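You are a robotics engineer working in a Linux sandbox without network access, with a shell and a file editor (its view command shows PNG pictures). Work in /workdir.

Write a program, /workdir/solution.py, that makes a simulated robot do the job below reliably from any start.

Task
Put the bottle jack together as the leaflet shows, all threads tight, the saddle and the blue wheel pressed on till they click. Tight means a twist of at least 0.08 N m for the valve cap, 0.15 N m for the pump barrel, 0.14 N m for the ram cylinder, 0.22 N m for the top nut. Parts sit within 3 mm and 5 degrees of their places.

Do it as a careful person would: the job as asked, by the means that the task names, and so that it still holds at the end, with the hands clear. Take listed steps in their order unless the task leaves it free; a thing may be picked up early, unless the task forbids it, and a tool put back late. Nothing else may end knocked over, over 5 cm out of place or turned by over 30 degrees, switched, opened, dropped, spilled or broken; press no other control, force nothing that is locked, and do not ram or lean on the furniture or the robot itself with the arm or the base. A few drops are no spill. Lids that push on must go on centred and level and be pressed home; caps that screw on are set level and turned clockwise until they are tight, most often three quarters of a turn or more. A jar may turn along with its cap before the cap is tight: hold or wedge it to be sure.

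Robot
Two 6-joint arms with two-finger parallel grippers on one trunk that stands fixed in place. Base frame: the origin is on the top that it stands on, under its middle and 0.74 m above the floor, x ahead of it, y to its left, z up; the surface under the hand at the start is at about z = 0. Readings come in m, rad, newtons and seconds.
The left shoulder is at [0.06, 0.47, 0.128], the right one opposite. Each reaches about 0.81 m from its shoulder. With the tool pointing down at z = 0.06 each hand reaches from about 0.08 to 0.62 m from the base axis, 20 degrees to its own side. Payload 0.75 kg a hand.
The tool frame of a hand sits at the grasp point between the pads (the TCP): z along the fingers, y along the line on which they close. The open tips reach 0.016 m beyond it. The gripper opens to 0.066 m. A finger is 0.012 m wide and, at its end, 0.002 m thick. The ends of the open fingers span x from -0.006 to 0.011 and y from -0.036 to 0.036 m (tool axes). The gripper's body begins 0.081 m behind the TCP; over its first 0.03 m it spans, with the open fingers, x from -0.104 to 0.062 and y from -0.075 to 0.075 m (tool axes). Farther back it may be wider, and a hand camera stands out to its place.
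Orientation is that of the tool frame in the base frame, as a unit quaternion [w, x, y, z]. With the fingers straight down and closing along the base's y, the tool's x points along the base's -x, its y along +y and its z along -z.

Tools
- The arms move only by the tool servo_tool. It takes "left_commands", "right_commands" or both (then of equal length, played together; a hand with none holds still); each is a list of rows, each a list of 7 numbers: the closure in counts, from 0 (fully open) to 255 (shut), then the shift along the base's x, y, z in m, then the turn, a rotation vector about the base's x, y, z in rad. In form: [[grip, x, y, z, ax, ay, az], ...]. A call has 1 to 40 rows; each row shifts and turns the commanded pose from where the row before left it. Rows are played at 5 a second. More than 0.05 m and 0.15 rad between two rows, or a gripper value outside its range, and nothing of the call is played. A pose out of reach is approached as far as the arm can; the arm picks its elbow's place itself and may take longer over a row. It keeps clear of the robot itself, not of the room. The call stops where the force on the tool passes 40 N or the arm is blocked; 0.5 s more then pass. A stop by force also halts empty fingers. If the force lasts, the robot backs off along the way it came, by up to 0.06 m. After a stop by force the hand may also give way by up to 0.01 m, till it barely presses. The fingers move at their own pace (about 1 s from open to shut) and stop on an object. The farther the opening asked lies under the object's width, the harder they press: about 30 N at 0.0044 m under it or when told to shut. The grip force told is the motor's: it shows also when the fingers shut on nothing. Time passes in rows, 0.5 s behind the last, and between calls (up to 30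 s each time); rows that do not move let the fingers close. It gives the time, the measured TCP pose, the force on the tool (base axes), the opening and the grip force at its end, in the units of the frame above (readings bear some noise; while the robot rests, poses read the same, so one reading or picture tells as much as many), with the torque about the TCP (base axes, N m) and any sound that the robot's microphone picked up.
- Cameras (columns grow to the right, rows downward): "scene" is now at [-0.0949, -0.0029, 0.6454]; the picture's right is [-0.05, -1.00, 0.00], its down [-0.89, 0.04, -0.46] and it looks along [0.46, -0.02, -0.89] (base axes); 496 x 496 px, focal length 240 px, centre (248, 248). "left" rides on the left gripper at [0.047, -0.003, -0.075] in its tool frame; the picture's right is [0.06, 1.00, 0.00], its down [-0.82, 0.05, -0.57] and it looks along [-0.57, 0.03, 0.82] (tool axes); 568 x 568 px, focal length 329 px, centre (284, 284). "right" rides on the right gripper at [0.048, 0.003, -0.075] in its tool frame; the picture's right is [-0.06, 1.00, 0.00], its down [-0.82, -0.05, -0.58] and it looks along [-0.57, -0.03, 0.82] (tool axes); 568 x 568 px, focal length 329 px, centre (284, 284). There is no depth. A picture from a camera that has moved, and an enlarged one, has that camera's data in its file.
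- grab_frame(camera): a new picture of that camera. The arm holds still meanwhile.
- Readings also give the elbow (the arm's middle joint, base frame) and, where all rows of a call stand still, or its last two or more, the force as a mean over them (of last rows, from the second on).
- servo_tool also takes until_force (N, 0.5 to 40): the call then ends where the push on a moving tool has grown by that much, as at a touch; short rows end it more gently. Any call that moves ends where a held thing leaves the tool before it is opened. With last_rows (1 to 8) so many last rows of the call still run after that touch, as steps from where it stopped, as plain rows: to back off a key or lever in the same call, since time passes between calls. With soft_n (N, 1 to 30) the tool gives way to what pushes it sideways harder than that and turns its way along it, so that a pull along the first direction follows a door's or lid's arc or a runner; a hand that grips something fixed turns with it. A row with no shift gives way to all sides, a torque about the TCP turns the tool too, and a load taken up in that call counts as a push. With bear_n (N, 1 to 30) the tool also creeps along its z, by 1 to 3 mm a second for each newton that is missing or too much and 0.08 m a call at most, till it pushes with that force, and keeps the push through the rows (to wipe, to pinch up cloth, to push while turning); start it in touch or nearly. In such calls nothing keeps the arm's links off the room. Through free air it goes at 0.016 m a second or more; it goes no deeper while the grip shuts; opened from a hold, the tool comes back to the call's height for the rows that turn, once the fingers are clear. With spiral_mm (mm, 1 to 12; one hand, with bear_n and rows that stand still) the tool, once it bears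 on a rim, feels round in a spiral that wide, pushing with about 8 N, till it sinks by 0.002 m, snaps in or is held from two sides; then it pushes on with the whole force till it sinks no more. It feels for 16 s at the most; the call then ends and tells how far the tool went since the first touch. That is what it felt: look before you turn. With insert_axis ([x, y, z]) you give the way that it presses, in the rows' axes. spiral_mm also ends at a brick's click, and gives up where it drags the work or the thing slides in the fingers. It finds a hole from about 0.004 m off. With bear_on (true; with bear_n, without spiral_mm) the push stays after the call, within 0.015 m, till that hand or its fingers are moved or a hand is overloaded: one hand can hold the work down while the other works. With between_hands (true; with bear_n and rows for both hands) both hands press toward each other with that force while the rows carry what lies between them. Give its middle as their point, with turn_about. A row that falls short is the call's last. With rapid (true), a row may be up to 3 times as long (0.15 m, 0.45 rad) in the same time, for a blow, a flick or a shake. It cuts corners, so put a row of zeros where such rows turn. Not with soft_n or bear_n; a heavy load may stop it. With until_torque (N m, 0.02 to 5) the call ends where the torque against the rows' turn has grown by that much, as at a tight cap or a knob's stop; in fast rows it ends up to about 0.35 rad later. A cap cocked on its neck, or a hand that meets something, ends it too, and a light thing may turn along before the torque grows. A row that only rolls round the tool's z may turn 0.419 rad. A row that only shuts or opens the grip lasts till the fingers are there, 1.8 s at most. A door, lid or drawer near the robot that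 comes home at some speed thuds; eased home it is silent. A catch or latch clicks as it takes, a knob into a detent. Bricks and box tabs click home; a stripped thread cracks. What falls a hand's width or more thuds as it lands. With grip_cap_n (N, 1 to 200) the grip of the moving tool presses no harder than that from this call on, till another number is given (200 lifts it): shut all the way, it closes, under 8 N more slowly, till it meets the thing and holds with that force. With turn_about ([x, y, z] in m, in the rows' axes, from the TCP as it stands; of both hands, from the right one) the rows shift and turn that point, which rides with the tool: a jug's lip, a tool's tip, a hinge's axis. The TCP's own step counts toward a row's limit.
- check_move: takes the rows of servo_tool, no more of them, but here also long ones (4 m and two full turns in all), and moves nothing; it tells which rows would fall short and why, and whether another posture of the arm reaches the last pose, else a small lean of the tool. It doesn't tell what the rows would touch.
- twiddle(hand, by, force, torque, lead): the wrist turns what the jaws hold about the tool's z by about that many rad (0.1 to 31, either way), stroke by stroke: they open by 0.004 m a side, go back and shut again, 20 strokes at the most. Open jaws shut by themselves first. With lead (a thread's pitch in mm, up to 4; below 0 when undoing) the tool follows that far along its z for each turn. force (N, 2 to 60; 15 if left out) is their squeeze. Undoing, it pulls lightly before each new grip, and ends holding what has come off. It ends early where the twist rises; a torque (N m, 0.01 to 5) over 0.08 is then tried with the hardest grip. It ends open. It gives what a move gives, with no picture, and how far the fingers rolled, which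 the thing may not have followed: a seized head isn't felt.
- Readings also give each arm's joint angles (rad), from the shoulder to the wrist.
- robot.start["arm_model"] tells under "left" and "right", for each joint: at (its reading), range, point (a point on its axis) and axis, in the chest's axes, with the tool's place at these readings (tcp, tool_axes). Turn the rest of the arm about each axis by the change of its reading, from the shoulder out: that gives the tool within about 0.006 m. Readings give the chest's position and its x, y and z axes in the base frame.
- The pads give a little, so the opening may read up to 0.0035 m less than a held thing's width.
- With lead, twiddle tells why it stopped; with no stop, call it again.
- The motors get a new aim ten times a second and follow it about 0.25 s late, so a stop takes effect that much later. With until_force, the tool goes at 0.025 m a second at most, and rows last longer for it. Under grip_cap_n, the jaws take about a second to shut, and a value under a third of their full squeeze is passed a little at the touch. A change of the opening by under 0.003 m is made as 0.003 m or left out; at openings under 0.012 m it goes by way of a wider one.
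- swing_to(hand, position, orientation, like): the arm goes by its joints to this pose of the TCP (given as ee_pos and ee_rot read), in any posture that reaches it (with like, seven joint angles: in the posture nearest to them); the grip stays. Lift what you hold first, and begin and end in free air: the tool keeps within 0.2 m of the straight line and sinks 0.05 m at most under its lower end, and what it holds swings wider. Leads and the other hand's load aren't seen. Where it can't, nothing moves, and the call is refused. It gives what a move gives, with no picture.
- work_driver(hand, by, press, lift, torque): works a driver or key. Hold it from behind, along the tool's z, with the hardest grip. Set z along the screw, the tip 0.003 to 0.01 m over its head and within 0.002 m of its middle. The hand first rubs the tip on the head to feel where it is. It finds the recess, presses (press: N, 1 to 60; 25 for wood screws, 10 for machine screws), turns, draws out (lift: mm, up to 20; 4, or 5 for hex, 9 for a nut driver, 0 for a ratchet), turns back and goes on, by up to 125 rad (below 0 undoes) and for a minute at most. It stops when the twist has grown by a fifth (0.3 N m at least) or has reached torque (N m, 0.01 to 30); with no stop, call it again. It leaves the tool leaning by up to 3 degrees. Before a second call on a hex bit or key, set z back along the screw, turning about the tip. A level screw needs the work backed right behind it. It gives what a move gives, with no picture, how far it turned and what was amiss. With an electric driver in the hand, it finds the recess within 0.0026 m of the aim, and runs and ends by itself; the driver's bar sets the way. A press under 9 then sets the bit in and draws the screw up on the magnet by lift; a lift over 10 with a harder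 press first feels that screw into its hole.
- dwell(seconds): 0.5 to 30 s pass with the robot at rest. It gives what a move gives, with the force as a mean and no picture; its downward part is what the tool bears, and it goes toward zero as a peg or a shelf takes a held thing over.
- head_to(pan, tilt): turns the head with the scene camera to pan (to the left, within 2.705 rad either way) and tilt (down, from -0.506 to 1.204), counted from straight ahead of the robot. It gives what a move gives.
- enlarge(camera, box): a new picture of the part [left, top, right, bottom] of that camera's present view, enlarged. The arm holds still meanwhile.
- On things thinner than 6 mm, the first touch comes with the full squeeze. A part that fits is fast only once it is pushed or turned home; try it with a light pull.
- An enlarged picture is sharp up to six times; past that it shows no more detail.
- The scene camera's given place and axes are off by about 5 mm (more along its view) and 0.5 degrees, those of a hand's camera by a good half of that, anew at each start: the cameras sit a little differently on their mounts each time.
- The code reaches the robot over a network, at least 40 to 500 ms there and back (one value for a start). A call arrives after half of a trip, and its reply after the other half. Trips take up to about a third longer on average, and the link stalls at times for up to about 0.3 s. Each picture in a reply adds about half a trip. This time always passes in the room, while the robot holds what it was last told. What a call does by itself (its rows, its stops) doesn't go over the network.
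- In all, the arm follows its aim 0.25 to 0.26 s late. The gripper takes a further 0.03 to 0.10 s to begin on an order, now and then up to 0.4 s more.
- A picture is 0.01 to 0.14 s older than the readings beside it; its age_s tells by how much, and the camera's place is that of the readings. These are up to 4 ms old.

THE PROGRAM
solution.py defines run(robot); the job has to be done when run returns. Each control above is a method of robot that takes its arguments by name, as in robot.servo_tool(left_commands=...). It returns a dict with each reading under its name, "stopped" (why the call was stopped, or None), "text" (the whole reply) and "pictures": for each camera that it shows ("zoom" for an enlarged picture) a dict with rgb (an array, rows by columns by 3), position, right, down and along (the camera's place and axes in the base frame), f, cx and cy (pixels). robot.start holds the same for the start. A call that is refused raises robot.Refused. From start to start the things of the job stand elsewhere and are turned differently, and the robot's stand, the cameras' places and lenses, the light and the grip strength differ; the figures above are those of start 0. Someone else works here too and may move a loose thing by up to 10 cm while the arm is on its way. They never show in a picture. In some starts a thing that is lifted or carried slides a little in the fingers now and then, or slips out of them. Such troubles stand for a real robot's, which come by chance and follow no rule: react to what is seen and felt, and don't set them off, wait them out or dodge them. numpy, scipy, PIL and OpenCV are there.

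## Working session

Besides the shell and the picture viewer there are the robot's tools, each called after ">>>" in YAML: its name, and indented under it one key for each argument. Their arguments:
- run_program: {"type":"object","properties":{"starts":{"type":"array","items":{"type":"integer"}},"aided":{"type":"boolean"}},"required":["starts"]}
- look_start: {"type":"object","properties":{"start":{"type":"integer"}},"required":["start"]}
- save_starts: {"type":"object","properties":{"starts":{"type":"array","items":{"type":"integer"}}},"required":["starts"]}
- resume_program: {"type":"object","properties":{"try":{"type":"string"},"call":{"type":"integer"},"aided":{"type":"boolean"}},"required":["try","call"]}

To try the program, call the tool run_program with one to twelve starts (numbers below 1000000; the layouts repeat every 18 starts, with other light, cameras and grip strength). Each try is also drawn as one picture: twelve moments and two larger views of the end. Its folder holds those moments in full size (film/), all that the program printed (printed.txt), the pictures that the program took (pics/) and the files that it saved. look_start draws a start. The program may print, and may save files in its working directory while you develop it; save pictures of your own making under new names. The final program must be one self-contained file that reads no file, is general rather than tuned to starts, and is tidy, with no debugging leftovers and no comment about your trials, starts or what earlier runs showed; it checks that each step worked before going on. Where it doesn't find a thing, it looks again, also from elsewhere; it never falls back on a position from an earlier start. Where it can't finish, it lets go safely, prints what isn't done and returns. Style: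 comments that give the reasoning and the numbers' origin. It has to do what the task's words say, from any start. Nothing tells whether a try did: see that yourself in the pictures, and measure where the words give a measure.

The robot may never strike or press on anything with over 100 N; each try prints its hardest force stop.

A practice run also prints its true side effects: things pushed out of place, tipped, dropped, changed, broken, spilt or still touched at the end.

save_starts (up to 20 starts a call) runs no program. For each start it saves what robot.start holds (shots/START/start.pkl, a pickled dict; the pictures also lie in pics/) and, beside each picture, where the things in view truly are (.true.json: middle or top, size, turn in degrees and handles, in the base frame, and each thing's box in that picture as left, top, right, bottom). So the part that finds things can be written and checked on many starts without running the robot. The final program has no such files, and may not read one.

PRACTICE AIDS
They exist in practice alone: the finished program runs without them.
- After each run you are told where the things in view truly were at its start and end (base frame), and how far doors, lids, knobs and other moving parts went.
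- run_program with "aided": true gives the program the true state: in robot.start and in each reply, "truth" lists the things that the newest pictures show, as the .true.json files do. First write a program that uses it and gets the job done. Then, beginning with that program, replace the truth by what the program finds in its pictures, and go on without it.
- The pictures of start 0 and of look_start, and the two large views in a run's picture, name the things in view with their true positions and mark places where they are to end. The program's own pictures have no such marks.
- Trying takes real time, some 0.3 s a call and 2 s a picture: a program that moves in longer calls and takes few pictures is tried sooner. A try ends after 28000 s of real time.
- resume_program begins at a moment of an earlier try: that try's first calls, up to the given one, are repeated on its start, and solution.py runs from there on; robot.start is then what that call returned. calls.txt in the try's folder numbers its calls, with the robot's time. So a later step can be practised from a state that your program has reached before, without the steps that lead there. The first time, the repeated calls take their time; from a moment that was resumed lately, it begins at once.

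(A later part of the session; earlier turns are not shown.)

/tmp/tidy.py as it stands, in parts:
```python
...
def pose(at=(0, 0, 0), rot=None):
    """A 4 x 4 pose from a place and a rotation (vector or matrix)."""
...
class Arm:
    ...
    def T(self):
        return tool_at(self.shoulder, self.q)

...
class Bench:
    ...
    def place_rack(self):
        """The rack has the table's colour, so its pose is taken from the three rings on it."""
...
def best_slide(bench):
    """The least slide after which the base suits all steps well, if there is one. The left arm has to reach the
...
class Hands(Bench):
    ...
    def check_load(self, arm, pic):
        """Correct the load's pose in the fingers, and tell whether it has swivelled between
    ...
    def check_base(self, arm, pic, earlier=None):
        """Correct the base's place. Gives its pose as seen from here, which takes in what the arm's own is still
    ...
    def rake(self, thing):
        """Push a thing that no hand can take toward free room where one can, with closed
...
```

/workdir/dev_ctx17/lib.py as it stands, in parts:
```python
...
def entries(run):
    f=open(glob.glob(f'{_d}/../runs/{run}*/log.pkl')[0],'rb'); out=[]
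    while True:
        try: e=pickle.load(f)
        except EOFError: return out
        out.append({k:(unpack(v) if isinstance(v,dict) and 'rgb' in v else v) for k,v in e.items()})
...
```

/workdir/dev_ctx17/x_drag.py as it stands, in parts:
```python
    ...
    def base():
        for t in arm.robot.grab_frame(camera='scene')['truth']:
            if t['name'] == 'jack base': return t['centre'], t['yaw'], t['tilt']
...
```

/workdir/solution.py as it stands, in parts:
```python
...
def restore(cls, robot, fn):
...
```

```bash
cd /workdir/dev; export OMP_NUM_THREADS=1; (timeout 400 python3 t_fake.py 056_start166/state_0.pkl > /tmp/fake.txt 2>&1 &) ; cat > /tmp/t.py <<'E'
from lib import *
job=restore(Job,None,'/workdir/runs/056_start179/state_0.pkl'); job.base.T=job.base.T@pose(rot=Z*.8)
s=best_slide(job); print(s and s.cost)
job=restore(Job,None,'/workdir/runs/056_start168/state_trouble1956.pkl'); arm=job.arms['left']; arm.jolted=True
E=entries('056_start168'); e=[e for e in E if e['call']==1972 and 'pic' in e][0]
print(job.check_load(arm,e['pic']),arm.hold)
e=[e for e in E if e['call']<1956 and e['text'].startswith('base') and 'pic' in e][-1]
print(job.check_base(arm,e['pic'])[:3,3])
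job=restore(Job,None,'/workdir/runs/056_start179/state_0.pkl'); R=job.fixtures.pop().T; job.place_rack(); print(job.fixtures[1].T[:3,3]-R[:3,3])
class Stop(Exception): pass
def no(*a,**k): raise Stop
job.park=no
try: job.rake(job.loose[3])
except Stop: print('rake ok')
E
python3 - < /tmp/t.py; sleep 45; tail -4 /tmp/fake.txt; python3 tidy.py ../solution.py; cp -r /workdir/dev /workdir/dev_ctx18
```

```text
0.19986465747580417
True Hold(station=52, lean=np.float64(1.923136775174524), aside=0, cant=0, rise=0, roll=0)
[0.32 0.14 0.  ]
[0. 0. 0.]
rake ok
seal 89 11.2
nut 54 1.5
wheel 26 3.4
saddle 25 2.7
unused argument edges eye
never used: []
undefined: ['refusal', 'trouble']
lines 2908 over 130: 0 over 140: 0 longest 130
```

```bash
sleep 20; tail -5 /tmp/fake.txt
```

```text
handle 25 0.6
set down washer [0.13 0.08 0.  ]
set down seal [0.45 0.24 0.02]
set down ram [0.1  0.15 0.  ]
left None
```

>>> run_program:
  starts: [180,181,182,183,185,186,187,188,190,193,194,196]

```text
start 180: the program ran to its end; ended at 2947 s after 1851 calls; force stops 0; side effects: none; picture: runs/058_start180/film.png
truly, at the start (base frame, m): jack base middle [0.201, -0.045, 0.051], turned 151.0 degrees; check valve middle [0.378, 0.303, 0.012], turned 123.0 degrees; check valve middle [0.332, 0.314, 0.012], turned -7.0 degrees; copper washer middle [0.361, 0.107, 0.017], turned -89.0 degrees; return spring middle [0.201, -0.215, 0.01], turned -124.0 degrees; pump plunger middle [0.271, 0.164, 0.021], turned 106.0 degrees; tank seal middle [0.375, 0.245, 0.019], turned -89.0 degrees; tank seal middle [0.377, 0.165, 0.019], turned -89.0 degrees; jack ram middle [0.338, -0.215, 0.073], turned -120.0 degrees; oil tank middle [0.404, -0.005, 0.045], turned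 -111.0 degrees; pump lever middle [0.403, -0.319, 0.009], turned -130.0 degrees; pivot pin middle [0.225, -0.397, 0.01], turned 168.0 degrees; jack handle middle [0.403, -0.166, 0.011], turned 74.0 degrees; valve cap middle [0.29, 0.221, 0.013], turned 179.0 degrees; valve cap middle [0.466, 0.261, 0.013], turned 137.0 degrees; pump barrel middle [0.173, 0.173, 0.013], turned -160.0 degrees
truly, at the end (base frame, m): jack base middle [0.204, 0.061, 0.051], turned 151.0 degrees; copper washer middle [0.147, 0.092, 0.019], turned -133.0 degrees; pump plunger middle [0.148, 0.093, 0.062], turned -18.0 degrees; tank seal middle [0.229, 0.047, 0.111], turned -124.0 degrees; tank seal middle [0.228, 0.049, 0.02], turned 150.0 degrees; jack ram middle [0.228, 0.049, 0.091], turned -83.0 degrees; oil tank middle [0.229, 0.048, 0.068], turned -88.0 degrees; pump lever middle [0.145, 0.094, 0.092], turned 151.0 degrees; pivot pin middle [0.189, 0.08, 0.093], turned 151.0 degrees; jack handle middle [0.059, 0.14, 0.086], turned 152.0 degrees; valve cap middle [0.249, 0.003, 0.036], turned 157.0 degrees; valve cap middle [0.277, 0.054, 0.036], turned 93.0 degrees; pump barrel middle [0.147, 0.093, 0.041], turned 40.0 degrees; top nut middle [0.228, 0.048, 0.127], turned -40.0 degrees; jack saddle middle [0.228, 0.049, 0.163], turned -120.0 degrees; release wheel middle [0.172, 0.117, 0.032], turned 76.0 degrees
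The jack is put together.

start 181: the program ran to its end; ended at 2886 s after 1963 calls; force stops 0; side effects: none; picture: runs/058_start181/film.png
truly, at the start (base frame, m): jack base middle [0.19, -0.024, 0.051], turned 96.0 degrees; check valve middle [0.307, 0.163, 0.012], turned 97.0 degrees; copper washer middle [0.385, 0.112, 0.017], turned -98.0 degrees; return spring middle [0.384, -0.291, 0.01], turned 3.0 degrees; pump plunger middle [0.312, 0.041, 0.021], turned -65.0 degrees; tank seal middle [0.421, 0.246, 0.019], turned -98.0 degrees; tank seal middle [0.41, 0.167, 0.019], turned -98.0 degrees; jack ram middle [0.374, -0.226, 0.073], turned -73.0 degrees; oil tank middle [0.518, 0.218, 0.045], turned -39.0 degrees; pump lever middle [0.187, -0.329, 0.009], turned -3.0 degrees; pivot pin middle [0.519, -0.312, 0.01], turned 174.0 degrees; jack handle middle [0.38, -0.408, 0.011], turned -109.0 degrees; valve cap middle [0.236, 0.172, 0.013], turned -68.0 degrees; valve cap middle [0.235, 0.257, 0.013], turned 49.0 degrees; pump barrel middle [0.306, -0.064, 0.013], turned -119.0 degrees; ram cylinder middle [0.446, 0.366, 0.015], turned 14.0 degrees
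truly, at the end (base frame, m): jack base middle [0.184, -0.03, 0.051], turned 94.0 degrees; pump plunger middle [0.18, 0.035, 0.062], turned 75.0 degrees; tank seal middle [0.187, -0.057, 0.111], turned -130.0 degrees; tank seal middle [0.187, -0.056, 0.02], turned 82.0 degrees; jack ram middle [0.186, -0.057, 0.091], turned -104.0 degrees; oil tank middle [0.186, -0.057, 0.068], turned -97.0 degrees; pump lever middle [0.179, 0.037, 0.092], turned 95.0 degrees; pivot pin middle [0.192, -0.006, 0.093], turned 95.0 degrees; jack handle middle [0.171, 0.135, 0.085], turned 95.0 degrees; valve cap middle [0.16, -0.099, 0.036], turned 141.0 degrees; valve cap middle [0.218, -0.095, 0.036], turned -50.0 degrees; pump barrel middle [0.18, 0.035, 0.041], turned -172.0 degrees; top nut middle [0.186, -0.057, 0.127], turned 138.0 degrees; jack saddle middle [0.186, -0.057, 0.163], turned 21.0 degrees; release wheel middle [0.213, 0.027, 0.032], turned 107.0 degrees; red rag middle [0.281, 0.702, 0.012], its own corners [[0.357, 0.795, 0.001], [0.215, 0.793, 0.001], [0.195, 0.626, 0.001], [0.351, 0.628, 0.002]], 48% lying open
Trouble with the handle: the handle slipped out of the fingers.
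Trouble with the handle: the handle does not go in.
The jack is put together.

start 182: the program ran to its end; ended at 3028 s after 1822 calls; force stops 0; side effects: none; picture: runs/058_start182/film.png
truly, at the start (base frame, m): jack base middle [0.34, -0.029, 0.051], turned -20.0 degrees; check valve middle [0.332, 0.192, 0.012], turned 166.0 degrees; copper washer middle [0.435, 0.144, 0.017], turned -82.0 degrees; return spring middle [0.216, -0.137, 0.01], turned 107.0 degrees; pump plunger middle [0.568, 0.335, 0.021], turned -68.0 degrees; tank seal middle [0.433, 0.283, 0.019], turned -82.0 degrees; tank seal middle [0.445, 0.204, 0.019], turned -82.0 degrees; jack ram middle [0.54, -0.256, 0.073], turned -108.0 degrees; oil tank middle [0.257, 0.211, 0.045], turned 55.0 degrees; pump lever middle [0.258, -0.338, 0.009], turned 0.0 degrees; pivot pin middle [0.55, -0.389, 0.01], turned 143.0 degrees; jack handle middle [0.413, -0.239, 0.011], turned -103.0 degrees; valve cap middle [0.198, 0.045, 0.013], turned -1.0 degrees; valve cap middle [0.173, 0.343, 0.013], turned -67.0 degrees; pump barrel middle [0.339, -0.18, 0.013], turned 3.0 degrees; ram cylinder middle [0.148, 0.031, 0.015], turned -94.0 degrees
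truly, at the end (base frame, m): jack base middle [0.234, 0.032, 0.051], turned -24.0 degrees; copper washer middle [0.294, 0.006, 0.019], turned -114.0 degrees; return spring middle [0.293, 0.006, 0.067], turned 24.0 degrees; pump plunger middle [0.293, 0.006, 0.062], turned -56.0 degrees; oil tank middle [0.209, 0.043, 0.068], turned 49.0 degrees; pump lever middle [0.296, 0.005, 0.092], turned -24.0 degrees; pivot pin middle [0.251, 0.014, 0.093], turned -24.0 degrees; jack handle middle [0.386, -0.035, 0.085], turned -24.0 degrees; valve cap middle [0.184, 0.086, 0.036], turned -105.0 degrees; valve cap middle [0.161, 0.033, 0.036], turned -110.0 degrees; pump barrel middle [0.293, 0.006, 0.041], turned -140.0 degrees; top nut middle [0.209, 0.043, 0.127], turned -38.0 degrees; jack saddle middle [0.209, 0.044, 0.163], turned 130.0 degrees; release wheel middle [0.271, -0.02, 0.032], turned 72.0 degrees; red rag middle [0.331, 0.752, 0.012], its own corners [[0.407, 0.845, 0.001], [0.265, 0.843, 0.001], [0.245, 0.676, 0.001], [0.401, 0.678, 0.002]], 48% lying open; parts board middle [0.445, 0.202, 0.015], turned -82.0 degrees
Trouble with the washer: the washer has tipped on its stud.
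Trouble with the washer: the washer slipped out of the fingers.
Trouble with the ram: the ram slipped out of the fingers.
Trouble with the ram: the ram does not go in.
The jack is put together.

start 183: the program ran to its end; ended at 2578 s after 1811 calls; force stops 0; side effects: none; picture: runs/058_start183/film.png
truly, at the start (base frame, m): jack base middle [0.279, 0.058, 0.051], turned -90.0 degrees; check valve middle [0.366, 0.176, 0.012], turned -30.0 degrees; copper washer middle [0.428, 0.322, 0.017], turned -96.0 degrees; return spring middle [0.36, -0.166, 0.01], turned -20.0 degrees; pump plunger middle [0.474, 0.128, 0.021], turned -127.0 degrees; tank seal middle [0.461, 0.458, 0.019], turned -96.0 degrees; tank seal middle [0.452, 0.378, 0.019], turned -96.0 degrees; jack ram middle [0.52, -0.152, 0.073], turned -67.0 degrees; oil tank middle [0.351, 0.475, 0.045], turned -175.0 degrees; pump lever middle [0.332, -0.095, 0.009], turned -26.0 degrees; pivot pin middle [0.462, 0.024, 0.01], turned 169.0 degrees; jack handle middle [0.338, -0.255, 0.011], turned 33.0 degrees; valve cap middle [0.312, 0.394, 0.013], turned 166.0 degrees; valve cap middle [0.265, 0.199, 0.013], turned 84.0 degrees; pump barrel middle [0.449, -0.07, 0.013], turned -138.0 degrees; ram cylinder middle [0.118, 0.239, 0.015], turned 104.0 degrees
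truly, at the end (base frame, m): jack base middle [0.276, 0.06, 0.051], turned -89.0 degrees; copper washer middle [0.278, -0.005, 0.019], turned 2.0 degrees; return spring middle [0.278, -0.005, 0.066], turned -136.0 degrees; pump plunger middle [0.277, -0.005, 0.062], turned -155.0 degrees; tank seal middle [0.277, 0.087, 0.111], turned -103.0 degrees; tank seal middle [0.275, 0.085, 0.02], turned -87.0 degrees; oil tank middle [0.276, 0.087, 0.068], turned 123.0 degrees; pump lever middle [0.278, -0.008, 0.092], turned -89.0 degrees; pivot pin middle [0.267, 0.037, 0.093], turned -88.0 degrees; jack handle middle [0.28, -0.106, 0.086], turned -89.0 degrees; valve cap middle [0.246, 0.126, 0.036], turned -20.0 degrees; valve cap middle [0.304, 0.127, 0.036], turned 75.0 degrees; pump barrel middle [0.278, -0.005, 0.041], turned -48.0 degrees; top nut middle [0.276, 0.087, 0.127], turned -161.0 degrees; jack saddle middle [0.275, 0.087, 0.163], turned 46.0 degrees; release wheel middle [0.245, 0.004, 0.032], turned 69.0 degrees
The jack is put together.

start 185: the program ran to its end; ended at 2474 s after 1707 calls; force stops 0; side effects: none; picture: runs/058_start185/film.png
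truly, at the start (base frame, m): jack base middle [0.159, -0.023, 0.051], turned 139.0 degrees; check valve middle [0.28, -0.22, 0.012], turned -93.0 degrees; return spring middle [0.12, -0.236, 0.01], turned -45.0 degrees; pump plunger middle [0.339, 0.049, 0.021], turned 72.0 degrees; tank seal middle [0.42, 0.307, 0.019], turned -90.0 degrees; tank seal middle [0.42, 0.227, 0.019], turned -90.0 degrees; jack ram middle [0.423, -0.257, 0.073], turned -87.0 degrees; oil tank middle [0.409, 0.059, 0.045], turned -22.0 degrees; pump lever middle [0.312, -0.273, 0.009], turned 24.0 degrees; pivot pin middle [0.112, -0.298, 0.01], turned -85.0 degrees; jack handle middle [0.38, -0.395, 0.011], turned -162.0 degrees; valve cap middle [0.284, 0.167, 0.013], turned 159.0 degrees; valve cap middle [0.471, 0.435, 0.013], turned -178.0 degrees; pump barrel middle [0.326, -0.189, 0.013], turned 92.0 degrees; ram cylinder middle [0.349, -0.062, 0.015], turned -130.0 degrees; top nut middle [0.042, 0.182, 0.013], turned 19.0 degrees
truly, at the end (base frame, m): jack base middle [0.193, 0.052, 0.051], turned 144.0 degrees; pump plunger middle [0.141, 0.091, 0.062], turned -66.0 degrees; tank seal middle [0.214, 0.036, 0.111], turned -144.0 degrees; tank seal middle [0.216, 0.035, 0.02], turned 143.0 degrees; jack ram middle [0.215, 0.035, 0.091], turned 42.0 degrees; oil tank middle [0.214, 0.036, 0.068], turned -8.0 degrees; pump lever middle [0.139, 0.091, 0.092], turned 144.0 degrees; pivot pin middle [0.181, 0.073, 0.093], turned 144.0 degrees; jack handle middle [0.059, 0.148, 0.086], turned 144.0 degrees; valve cap middle [0.23, -0.011, 0.036], turned -15.0 degrees; valve cap middle [0.265, 0.035, 0.036], turned -17.0 degrees; pump barrel middle [0.141, 0.09, 0.041],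 turned 101.0 degrees; top nut middle [0.215, 0.036, 0.127], turned 9.0 degrees; jack saddle middle [0.215, 0.035, 0.163], turned -32.0 degrees; release wheel middle [0.169, 0.111, 0.032], turned 62.0 degrees; red rag middle [0.281, 0.752, 0.012], its own corners [[0.357, 0.845, 0.001], [0.215, 0.843, 0.001], [0.195, 0.676, 0.001], [0.351, 0.678, 0.002]], 48% lying open
Trouble with the handle: the handle does not go in.
The jack is put together.

start 186: the program ran to its end; ended at 3116 s after 2048 calls; force stops 0; side effects: none; picture: runs/058_start186/film.png
truly, at the start (base frame, m): jack base middle [0.327, -0.047, 0.051], turned 110.0 degrees; check valve middle [0.368, 0.274, 0.012], turned 144.0 degrees; copper washer middle [0.435, 0.141, 0.017], turned -90.0 degrees; return spring middle [0.16, -0.273, 0.01], turned 104.0 degrees; pump plunger middle [0.461, 0.363, 0.021], turned 100.0 degrees; tank seal middle [0.453, 0.279, 0.019], turned -90.0 degrees; tank seal middle [0.453, 0.199, 0.019], turned -90.0 degrees; jack ram middle [0.508, -0.277, 0.073], turned -81.0 degrees; oil tank middle [0.309, 0.156, 0.045], turned 63.0 degrees; pump lever middle [0.354, -0.251, 0.009], turned 164.0 degrees; pivot pin middle [0.276, -0.38, 0.01], turned -158.0 degrees; jack handle middle [0.432, -0.034, 0.011], turned -88.0 degrees; valve cap middle [0.223, 0.112, 0.013], turned -29.0 degrees; valve cap middle [0.265, 0.276, 0.013], turned 50.0 degrees; pump barrel middle [0.54, -0.335, 0.013], turned -94.0 degrees; ram cylinder middle [0.34, 0.37, 0.015], turned 89.0 degrees
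truly, at the end (base frame, m): jack base middle [0.202, 0.048, 0.051], turned 155.0 degrees; oil tank middle [0.226, 0.037, 0.068], turned 81.0 degrees; pump lever middle [0.141, 0.078, 0.092], turned 154.0 degrees; pivot pin middle [0.185, 0.067, 0.093], turned 154.0 degrees; jack handle middle [0.053, 0.12, 0.085], turned 154.0 degrees; valve cap middle [0.25, -0.007, 0.036], turned 24.0 degrees; pump barrel middle [0.143, 0.076, 0.041], turned -140.0 degrees; top nut middle [0.226, 0.037, 0.127], turned -42.0 degrees; jack saddle middle [0.226, 0.037, 0.163], turned -132.0 degrees; release wheel middle [0.166, 0.102, 0.032], turned -29.0 degrees; red rag middle [0.331, 0.752, 0.012], its own corners [[0.407, 0.845, 0.001], [0.265, 0.843, 0.001], [0.245, 0.676, 0.001], [0.401, 0.678, 0.002]], 48% lying open; parts board middle [0.454, 0.195, 0.015], turned -90.0 degrees
Trouble with the cap: the base is not where it was.
Trouble with the plunger: the plunger does not go in.
Trouble with the plunger: the plunger does not go in.
Trouble with the plunger: the plunger is not where it was.
Trouble with the plunger: the plunger does not go in.
Trouble with the pin: the base is not where it was.
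Trouble with the pin: the base is not where it was.
The jack is put together.

start 187: the program ran to its end; ended at 2702 s after 1726 calls; force stops 0; side effects: none; picture: runs/058_start187/film.png
truly, at the start (base frame, m): jack base middle [0.235, 0.009, 0.051], turned -90.0 degrees; copper washer middle [0.343, 0.158, 0.017], turned -91.0 degrees; return spring middle [0.441, -0.229, 0.01], turned -162.0 degrees; pump plunger middle [0.328, -0.07, 0.021], turned 6.0 degrees; tank seal middle [0.363, 0.296, 0.019], turned -91.0 degrees; tank seal middle [0.362, 0.216, 0.019], turned -91.0 degrees; jack ram middle [0.393, -0.21, 0.073], turned -112.0 degrees; oil tank middle [0.473, 0.281, 0.045], turned -148.0 degrees; pump lever middle [0.36, 0.039, 0.009], turned 16.0 degrees; pivot pin middle [0.327, -0.153, 0.01], turned 114.0 degrees; jack handle middle [0.075, -0.26, 0.011], turned -167.0 degrees; valve cap middle [0.17, 0.351, 0.013], turned 36.0 degrees; valve cap middle [0.254, 0.422, 0.013], turned -14.0 degrees; pump barrel middle [0.105, -0.063, 0.013], turned 46.0 degrees; ram cylinder middle [0.189, 0.236, 0.015], turned -14.0 degrees; top nut middle [0.076, 0.251, 0.013], turned -72.0 degrees
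truly, at the end (base frame, m): jack base middle [0.214, 0.017, 0.051], turned -47.0 degrees; copper washer middle [0.258, -0.03, 0.019], turned 162.0 degrees; pump plunger middle [0.258, -0.03, 0.062], turned -115.0 degrees; tank seal middle [0.196, 0.036, 0.02], turned -45.0 degrees; oil tank middle [0.195, 0.038, 0.068], turned 135.0 degrees; pump lever middle [0.26, -0.032, 0.092], turned -47.0 degrees; pivot pin middle [0.223, -0.006, 0.093], turned -47.0 degrees; jack handle middle [0.327, -0.103, 0.086], turned -46.0 degrees; valve cap middle [0.189, 0.086, 0.036], turned 57.0 degrees; valve cap middle [0.147, 0.046, 0.036], turned -134.0 degrees; pump barrel middle [0.258, -0.03, 0.041], turned 51.0 degrees; top nut middle [0.195, 0.037, 0.127], turned -77.0 degrees; jack saddle middle [0.195, 0.037, 0.163], turned -140.0 degrees; release wheel middle [0.227, -0.045, 0.032], turned 177.0 degrees; parts board middle [0.362, 0.214, 0.015], turned -91.0 degrees; red rag middle [0.231, 0.752, 0.012], its own corners [[0.307, 0.845, 0.001], [0.165, 0.843, 0.001], [0.145, 0.676, 0.001], [0.301, 0.678, 0.002]], 48% lying open
Trouble with the wheel: the fingers did not close on the wheel.
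The jack is put together.

start 188: the program ran to its end; ended at 2591 s after 1638 calls; force stops 0; side effects: none; picture: runs/058_start188/film.png
truly, at the start (base frame, m): jack base middle [0.232, 0.176, 0.051], turned -25.0 degrees; copper washer middle [0.411, 0.25, 0.017], turned -90.0 degrees; return spring middle [0.306, -0.182, 0.01], turned -114.0 degrees; pump plunger middle [0.244, 0.374, 0.021], turned 22.0 degrees; tank seal middle [0.428, 0.388, 0.019], turned -90.0 degrees; tank seal middle [0.428, 0.308, 0.019], turned -90.0 degrees; jack ram middle [0.346, -0.099, 0.073], turned -79.0 degrees; oil tank middle [0.373, 0.018, 0.045], turned 125.0 degrees; pump lever middle [0.155, -0.064, 0.009], turned -150.0 degrees; pivot pin middle [0.397, -0.07, 0.01], turned 3.0 degrees; jack handle middle [0.296, -0.292, 0.011], turned -143.0 degrees; valve cap middle [0.44, -0.008, 0.013], turned -85.0 degrees; valve cap middle [0.026, 0.189, 0.013], turned -56.0 degrees; pump barrel middle [0.16, -0.205, 0.013], turned -72.0 degrees; ram cylinder middle [0.539, 0.385, 0.015], turned 125.0 degrees; top nut middle [0.318, 0.407, 0.013], turned -159.0 degrees
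truly, at the end (base frame, m): jack base middle [0.231, 0.184, 0.051], turned -25.0 degrees; oil tank middle [0.207, 0.196, 0.068], turned 125.0 degrees; pump lever middle [0.293, 0.156, 0.092], turned -25.0 degrees; pivot pin middle [0.248, 0.166, 0.093], turned -25.0 degrees; jack handle middle [0.381, 0.115, 0.086], turned -25.0 degrees; valve cap middle [0.158, 0.187, 0.036], turned -75.0 degrees; valve cap middle [0.183, 0.239, 0.036], turned 24.0 degrees; pump barrel middle [0.29, 0.157, 0.041], turned -55.0 degrees; top nut middle [0.207, 0.196, 0.127], turned 137.0 degrees; jack saddle middle [0.207, 0.196, 0.163], turned 77.0 degrees; release wheel middle [0.267, 0.131, 0.032], turned -151.0 degrees; parts board middle [0.428, 0.306, 0.015], turned -90.0 degrees
Trouble with the wheel: the wheel does not click.
The jack is put together.

start 190: the program ran to its end; ended at 2959 s after 1956 calls; force stops 0; side effects: none; picture: runs/058_start190/film.png
truly, at the start (base frame, m): jack base middle [0.282, 0.087, 0.051], turned 32.0 degrees; return spring middle [0.213, -0.245, 0.01], turned -139.0 degrees; pump plunger middle [0.642, 0.386, 0.021], turned 15.0 degrees; tank seal middle [0.47, 0.357, 0.019], turned -90.0 degrees; tank seal middle [0.47, 0.277, 0.019], turned -90.0 degrees; jack ram middle [0.445, -0.23, 0.073], turned -123.0 degrees; oil tank middle [0.377, 0.337, 0.045], turned 79.0 degrees; pump lever middle [0.21, -0.128, 0.009], turned 154.0 degrees; pivot pin middle [0.298, -0.219, 0.01], turned -110.0 degrees; jack handle middle [0.459, -0.4, 0.011], turned 118.0 degrees; valve cap middle [0.144, 0.274, 0.013], turned 131.0 degrees; valve cap middle [0.457, 0.429, 0.013], turned -9.0 degrees; pump barrel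 middle [0.119, 0.129, 0.013], turned 139.0 degrees; ram cylinder middle [0.404, -0.041, 0.015], turned 22.0 degrees; top nut middle [0.288, 0.439, 0.013], turned 8.0 degrees; jack saddle middle [0.269, -0.042, 0.008], turned 107.0 degrees
truly, at the end (base frame, m): jack base middle [0.278, 0.095, 0.051], turned 29.0 degrees; pump plunger middle [0.335, 0.126, 0.062], turned -92.0 degrees; tank seal middle [0.256, 0.082, 0.111], turned 173.0 degrees; tank seal middle [0.254, 0.082, 0.02], turned 25.0 degrees; jack ram middle [0.255, 0.081, 0.091], turned -63.0 degrees; oil tank middle [0.255, 0.082, 0.068], turned 79.0 degrees; pump lever middle [0.338, 0.127, 0.092], turned 29.0 degrees; pivot pin middle [0.303, 0.098, 0.093], turned 29.0 degrees; jack handle middle [0.424, 0.174, 0.085], turned 29.0 degrees; valve cap middle [0.206, 0.087, 0.036], turned 115.0 degrees; valve cap middle [0.234, 0.037, 0.036], turned -142.0 degrees; pump barrel middle [0.335, 0.126, 0.041], turned -85.0 degrees; top nut middle [0.255, 0.081, 0.127], turned -106.0 degrees; jack saddle middle [0.255, 0.081, 0.163], turned 149.0 degrees; release wheel middle [0.342, 0.093, 0.032], turned -165.0 degrees; parts board middle [0.47, 0.275, 0.015], turned -90.0 degrees
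Trouble with the seal: the seal is not on its seat.
The jack is put together.

start 193: the program ran to its end; ended at 2895 s after 1823 calls; force stops 0; side effects: none; picture: runs/058_start193/film.png
truly, at the start (base frame, m): jack base middle [0.331, 0.073, 0.051], turned -1.0 degrees; check valve middle [0.403, -0.019, 0.012], turned -26.0 degrees; copper washer middle [0.458, 0.224, 0.017], turned -89.0 degrees; return spring middle [0.251, -0.034, 0.01], turned -46.0 degrees; pump plunger middle [0.395, 0.21, 0.021], turned 41.0 degrees; tank seal middle [0.473, 0.362, 0.019], turned -89.0 degrees; tank seal middle [0.475, 0.282, 0.019], turned -89.0 degrees; jack ram middle [0.385, -0.143, 0.073], turned -71.0 degrees; oil tank middle [0.181, 0.094, 0.045], turned -148.0 degrees; pump lever middle [0.295, -0.173, 0.009], turned -141.0 degrees; pivot pin middle [0.404, -0.296, 0.01], turned 144.0 degrees; jack handle middle [0.492, -0.215, 0.011], turned 92.0 degrees; valve cap middle [0.291, 0.328, 0.013], turned -133.0 degrees; valve cap middle [0.134, 0.344, 0.013], turned -80.0 degrees; pump barrel middle [0.073, -0.065, 0.013], turned 173.0 degrees; ram cylinder middle [0.495, 0.077, 0.015], turned 70.0 degrees
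truly, at the end (base frame, m): jack base middle [0.327, 0.126, 0.051], turned -63.0 degrees; copper washer middle [0.356, 0.067, 0.019], turned -27.0 degrees; pump plunger middle [0.356, 0.068, 0.062], turned -7.0 degrees; tank seal middle [0.315, 0.149, 0.111], turned -90.0 degrees; oil tank middle [0.315, 0.15, 0.068], turned -138.0 degrees; pump lever middle [0.358, 0.066, 0.092], turned -63.0 degrees; pivot pin middle [0.329, 0.101, 0.093], turned -64.0 degrees; jack handle middle [0.402, -0.022, 0.085], turned -63.0 degrees; valve cap middle [0.323, 0.198, 0.036], turned -142.0 degrees; valve cap middle [0.271, 0.172, 0.036], turned -79.0 degrees; pump barrel middle [0.357, 0.068, 0.041], turned -28.0 degrees; top nut middle [0.315, 0.15, 0.127], turned 157.0 degrees; jack saddle middle [0.316, 0.15, 0.163], turned 89.0 degrees; release wheel middle [0.323, 0.062, 0.032], turned 129.0 degrees; parts board middle [0.475, 0.28, 0.015], turned -89.0 degrees; red rag middle [0.331, 0.802, 0.012], its own corners [[0.407, 0.895, 0.001], [0.265, 0.893, 0.001], [0.245, 0.726, 0.001], [0.401, 0.728, 0.002]], 48% lying open
Trouble with the cap: the fingers did not close on the cap.
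Trouble with the cylinder: the cylinder had to be pushed out of its corner.
Trouble with the wheel: the wheel does not click.
Trouble with the handle: the handle does not go in.
The jack is put together.

start 194: the program ran to its end; ended at 2660 s after 1825 calls; force stops 0; side effects: none; picture: runs/058_start194/film.png
truly, at the start (base frame, m): jack base middle [0.267, 0.086, 0.051], turned -111.0 degrees; check valve middle [0.449, 0.051, 0.012], turned -115.0 degrees; copper washer middle [0.4, 0.214, 0.017], turned -94.0 degrees; return spring middle [0.144, -0.248, 0.01], turned 48.0 degrees; pump plunger middle [0.166, 0.277, 0.021], turned 81.0 degrees; tank seal middle [0.427, 0.35, 0.019], turned -94.0 degrees; tank seal middle [0.422, 0.27, 0.019], turned -94.0 degrees; jack ram middle [0.498, -0.241, 0.073], turned -68.0 degrees; oil tank middle [0.135, 0.184, 0.045], turned 157.0 degrees; pump lever middle [0.017, -0.28, 0.009], turned -3.0 degrees; pivot pin middle [0.036, -0.1, 0.01], turned 165.0 degrees; jack handle middle [0.292, -0.109, 0.011], turned -18.0 degrees; valve cap middle [0.329, 0.355, 0.013], turned -170.0 degrees; valve cap middle [0.129, 0.337, 0.013], turned -4.0 degrees; pump barrel middle [0.256, -0.203, 0.013], turned -27.0 degrees; ram cylinder middle [0.443, 0.004, 0.015], turned -138.0 degrees
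truly, at the end (base frame, m): jack base middle [0.259, 0.099, 0.051], turned -106.0 degrees; copper washer middle [0.242, 0.037, 0.019], turned -29.0 degrees; return spring middle [0.241, 0.036, 0.066], turned -77.0 degrees; pump plunger middle [0.241, 0.037, 0.062], turned 48.0 degrees; tank seal middle [0.267, 0.124, 0.111], turned -92.0 degrees; tank seal middle [0.267, 0.124, 0.02], turned -96.0 degrees; oil tank middle [0.267, 0.124, 0.068], turned 136.0 degrees; pump lever middle [0.239, 0.035, 0.092], turned -107.0 degrees; pivot pin middle [0.244, 0.08, 0.093], turned -106.0 degrees; jack handle middle [0.211, -0.059, 0.086], turned -107.0 degrees; valve cap middle [0.306, 0.155, 0.036], turned -16.0 degrees; valve cap middle [0.25, 0.171, 0.036], turned 35.0 degrees; pump barrel middle [0.241, 0.037, 0.041], turned -57.0 degrees; top nut middle [0.267, 0.125, 0.127], turned 119.0 degrees; jack saddle middle [0.267, 0.125, 0.163], turned 162.0 degrees; release wheel middle [0.212, 0.055, 0.032], turned -2.0 degrees
Trouble with the cap: the base is not where it was.
Trouble with the cylinder: the cylinder slipped out of the fingers.
The jack is put together.

start 196: the program ran to its end; ended at 2790 s after 1945 calls; force stops 0; side effects: none; picture: runs/058_start196/film.png
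truly, at the start (base frame, m): jack base middle [0.406, 0.014, 0.051], turned 22.0 degrees; check valve middle [0.437, -0.181, 0.012], turned -50.0 degrees; return spring middle [0.292, -0.358, 0.01], turned -100.0 degrees; pump plunger middle [0.359, 0.137, 0.021], turned -60.0 degrees; tank seal middle [0.47, 0.227, 0.019], turned -90.0 degrees; jack ram middle [0.442, -0.237, 0.073], turned -65.0 degrees; pump lever middle [0.279, -0.17, 0.009], turned -71.0 degrees; pivot pin middle [0.101, -0.36, 0.01], turned 89.0 degrees; jack handle middle [0.473, -0.353, 0.011], turned -156.0 degrees; valve cap middle [0.284, 0.371, 0.013], turned -92.0 degrees; valve cap middle [0.287, 0.169, 0.013], turned -147.0 degrees; pump barrel middle [0.203, -0.02, 0.013], turned -141.0 degrees; ram cylinder middle [0.178, 0.158, 0.015], turned -106.0 degrees; top nut middle [0.359, 0.264, 0.013], turned 100.0 degrees; jack saddle middle [0.376, -0.114, 0.008], turned 151.0 degrees; release wheel middle [0.272, -0.078, 0.009], turned -18.0 degrees
truly, at the end (base frame, m): jack base middle [0.274, 0.053, 0.051], turned -44.0 degrees; pump plunger middle [0.32, 0.007, 0.062], turned -62.0 degrees; oil tank middle [0.254, 0.072, 0.068], turned 103.0 degrees; pump lever middle [0.322, 0.006, 0.092], turned -45.0 degrees; pivot pin middle [0.283, 0.03, 0.093], turned -44.0 degrees; jack handle middle [0.391, -0.063, 0.086], turned -45.0 degrees; valve cap middle [0.205, 0.079, 0.036], turned -135.0 degrees; valve cap middle [0.246, 0.12, 0.036], turned -161.0 degrees; pump barrel middle [0.32, 0.007, 0.041], turned 113.0 degrees; top nut middle [0.254, 0.072, 0.127], turned -118.0 degrees; jack saddle middle [0.255, 0.071, 0.163], turned -173.0 degrees; release wheel middle [0.29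, -0.009, 0.032], turned -28.0 degrees; red rag middle [0.331, 0.752, 0.012], its own corners [[0.407, 0.845, 0.001], [0.265, 0.843, 0.001], [0.245, 0.676, 0.001], [0.401, 0.678, 0.002]], 48% lying open; parts board middle [0.47, 0.225, 0.015], turned -90.0 degrees
Trouble with the cylinder: the fingers did not close on the cylinder.
Trouble with the wheel: the wheel does not click.
Trouble with the plunger: the plunger does not go in.
Trouble with the pin: the pin had to be pushed out of its corner.
Trouble with the pin: the pin had to be pushed out of its corner.
The jack is put together.
```

```bash
cd /workdir; ls -la solution.py; wc -l solution.py; python3 -m py_compile solution.py && echo compiles; ls -d run*/ runs/* 2>/dev/null | tail -5; grep -nE "open\(|pickle|np\.load|imread|imwrite|\.save\(|truth" solution.py | head; sed -n 1,50p solution.py
```

```text
-rw-r--r-- 1 agent agent 154826 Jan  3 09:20 solution.py
2907 solution.py
compiles
runs/058_start188
runs/058_start190
runs/058_start193
runs/058_start194
runs/058_start196
"""Puts the bottle jack together, in the leaflet's order.

The parts are found by fitting models of their shapes to the pictures. The arms' readings are off by degrees, so each
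hand first looks at the jack's base from several sides, which tells its errors. If need be, the base is slid to where
the hands reach all of it. Then each part is looked at from close up, taken, turned by way of the table if it lies
the wrong way, felt into its seat, and screwed or pressed home. A step counts as done only if the part is then seen
or felt on its seat, its thread has twice stopped the wrist at 1.5 times the twist asked for, and its click has been
heard. A step that goes wrong is tried again from what is seen then.

Poses are 4 x 4 matrices, in the robot's base frame and in m unless said otherwise.
"""

import collections
import contextlib
import functools
import itertools

import cv2
import numpy as np
from scipy.optimize import least_squares
from scipy.spatial.transform import Rotation

MM = 1e-3
DEG = np.pi / 180
X, Y, Z = np.eye(3)


# ---------------------------------------------------------------- rigid motions

def turn(vector):
    """The rotation matrix of a rotation vector."""
    return cv2.Rodrigues(np.asarray(vector, float).reshape(3, 1))[0]


def turn_of(matrix):
    """The rotation vector of a rotation matrix."""
    return Rotation.from_matrix(matrix[:3, :3]).as_rotvec()


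def pose(at=(0, 0, 0), rot=None):
    """A 4 x 4 pose from a place and a rotation (vector or matrix)."""
    T = np.eye(4)
    T[:3, 3] = at
    if rot is not None:
        T[:3, :3] = rot if np.ndim(rot) == 2 else turn(rot)
    return T


def inv(T):
    return pose(-T[:3, :3].T @ T[:3, 3], T[:3, :3].T)
```

```bash
cd /workdir; ls; find . -maxdepth 3 -path '*058*' -type d | head -30; grep -nEi "#.*(start [0-9]|earlier run|trial|practice|in run|try [0-9])" solution.py | head
```

```text
__pycache__
dev
dev_ctx10
dev_ctx11
dev_ctx12
dev_ctx13
dev_ctx14
dev_ctx15
dev_ctx16
dev_ctx17
dev_ctx18
dev_ctx4
dev_ctx7
dev_ctx9
pics
runs
shots
solution.py
start0
./runs/058_start185
./runs/058_start185/film
./runs/058_start185/pics
./runs/058_start183
./runs/058_start183/film
./runs/058_start183/pics
./runs/058_start181
./runs/058_start181/film
./runs/058_start181/pics
./runs/058_start193
./runs/058_start193/film
./runs/058_start193/pics
./runs/058_start188
./runs/058_start188/film
./runs/058_start188/pics
./runs/058_start182
./runs/058_start182/film
./runs/058_start182/pics
./runs/058_start180
./runs/058_start180/film
./runs/058_start180/pics
./runs/058_start196
./runs/058_start196/film
./runs/058_start196/pics
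./runs/058_start190
./runs/058_start190/film
./runs/058_start190/pics
./runs/058_start186
./runs/058_start186/film
./runs/058_start186/pics
```

```bash
cd /workdir; for d in runs/058_start*; do echo "== $d ($(stat -c %y $d/pics/$(ls $d/pics | head -1) | cut -c12-19))"; cat $d/printed.txt; done
```

```text
== runs/058_start180 (00:00:00)
The jack is put together.
== runs/058_start181 (00:00:00)
Trouble with the handle: the handle slipped out of the fingers.
Trouble with the handle: the handle does not go in.
The jack is put together.
== runs/058_start182 (00:00:00)
Trouble with the washer: the washer has tipped on its stud.
Trouble with the washer: the washer slipped out of the fingers.
Trouble with the ram: the ram slipped out of the fingers.
Trouble with the ram: the ram does not go in.
The jack is put together.
== runs/058_start183 (00:00:00)
The jack is put together.
== runs/058_start185 (00:00:00)
Trouble with the handle: the handle does not go in.
The jack is put together.
== runs/058_start186 (00:00:00)
Trouble with the cap: the base is not where it was.
Trouble with the plunger: the plunger does not go in.
Trouble with the plunger: the plunger does not go in.
Trouble with the plunger: the plunger is not where it was.
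Trouble with the plunger: the plunger does not go in.
Trouble with the pin: the base is not where it was.
Trouble with the pin: the base is not where it was.
The jack is put together.
== runs/058_start187 (00:00:00)
Trouble with the wheel: the fingers did not close on the wheel.
The jack is put together.
== runs/058_start188 (00:00:00)
Trouble with the wheel: the wheel does not click.
The jack is put together.
== runs/058_start190 (00:00:00)
Trouble with the seal: the seal is not on its seat.
The jack is put together.
== runs/058_start193 (00:00:00)
Trouble with the cap: the fingers did not close on the cap.
Trouble with the cylinder: the cylinder had to be pushed out of its corner.
Trouble with the wheel: the wheel does not click.
Trouble with the handle: the handle does not go in.
The jack is put together.
== runs/058_start194 (00:00:00)
Trouble with the cap: the base is not where it was.
Trouble with the cylinder: the cylinder slipped out of the fingers.
The jack is put together.
== runs/058_start196 (00:00:00)
Trouble with the cylinder: the fingers did not close on the cylinder.
Trouble with the wheel: the wheel does not click.
Trouble with the plunger: the plunger does not go in.
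Trouble with the pin: the pin had to be pushed out of its corner.
Trouble with the pin: the pin had to be pushed out of its corner.
The jack is put together.
```

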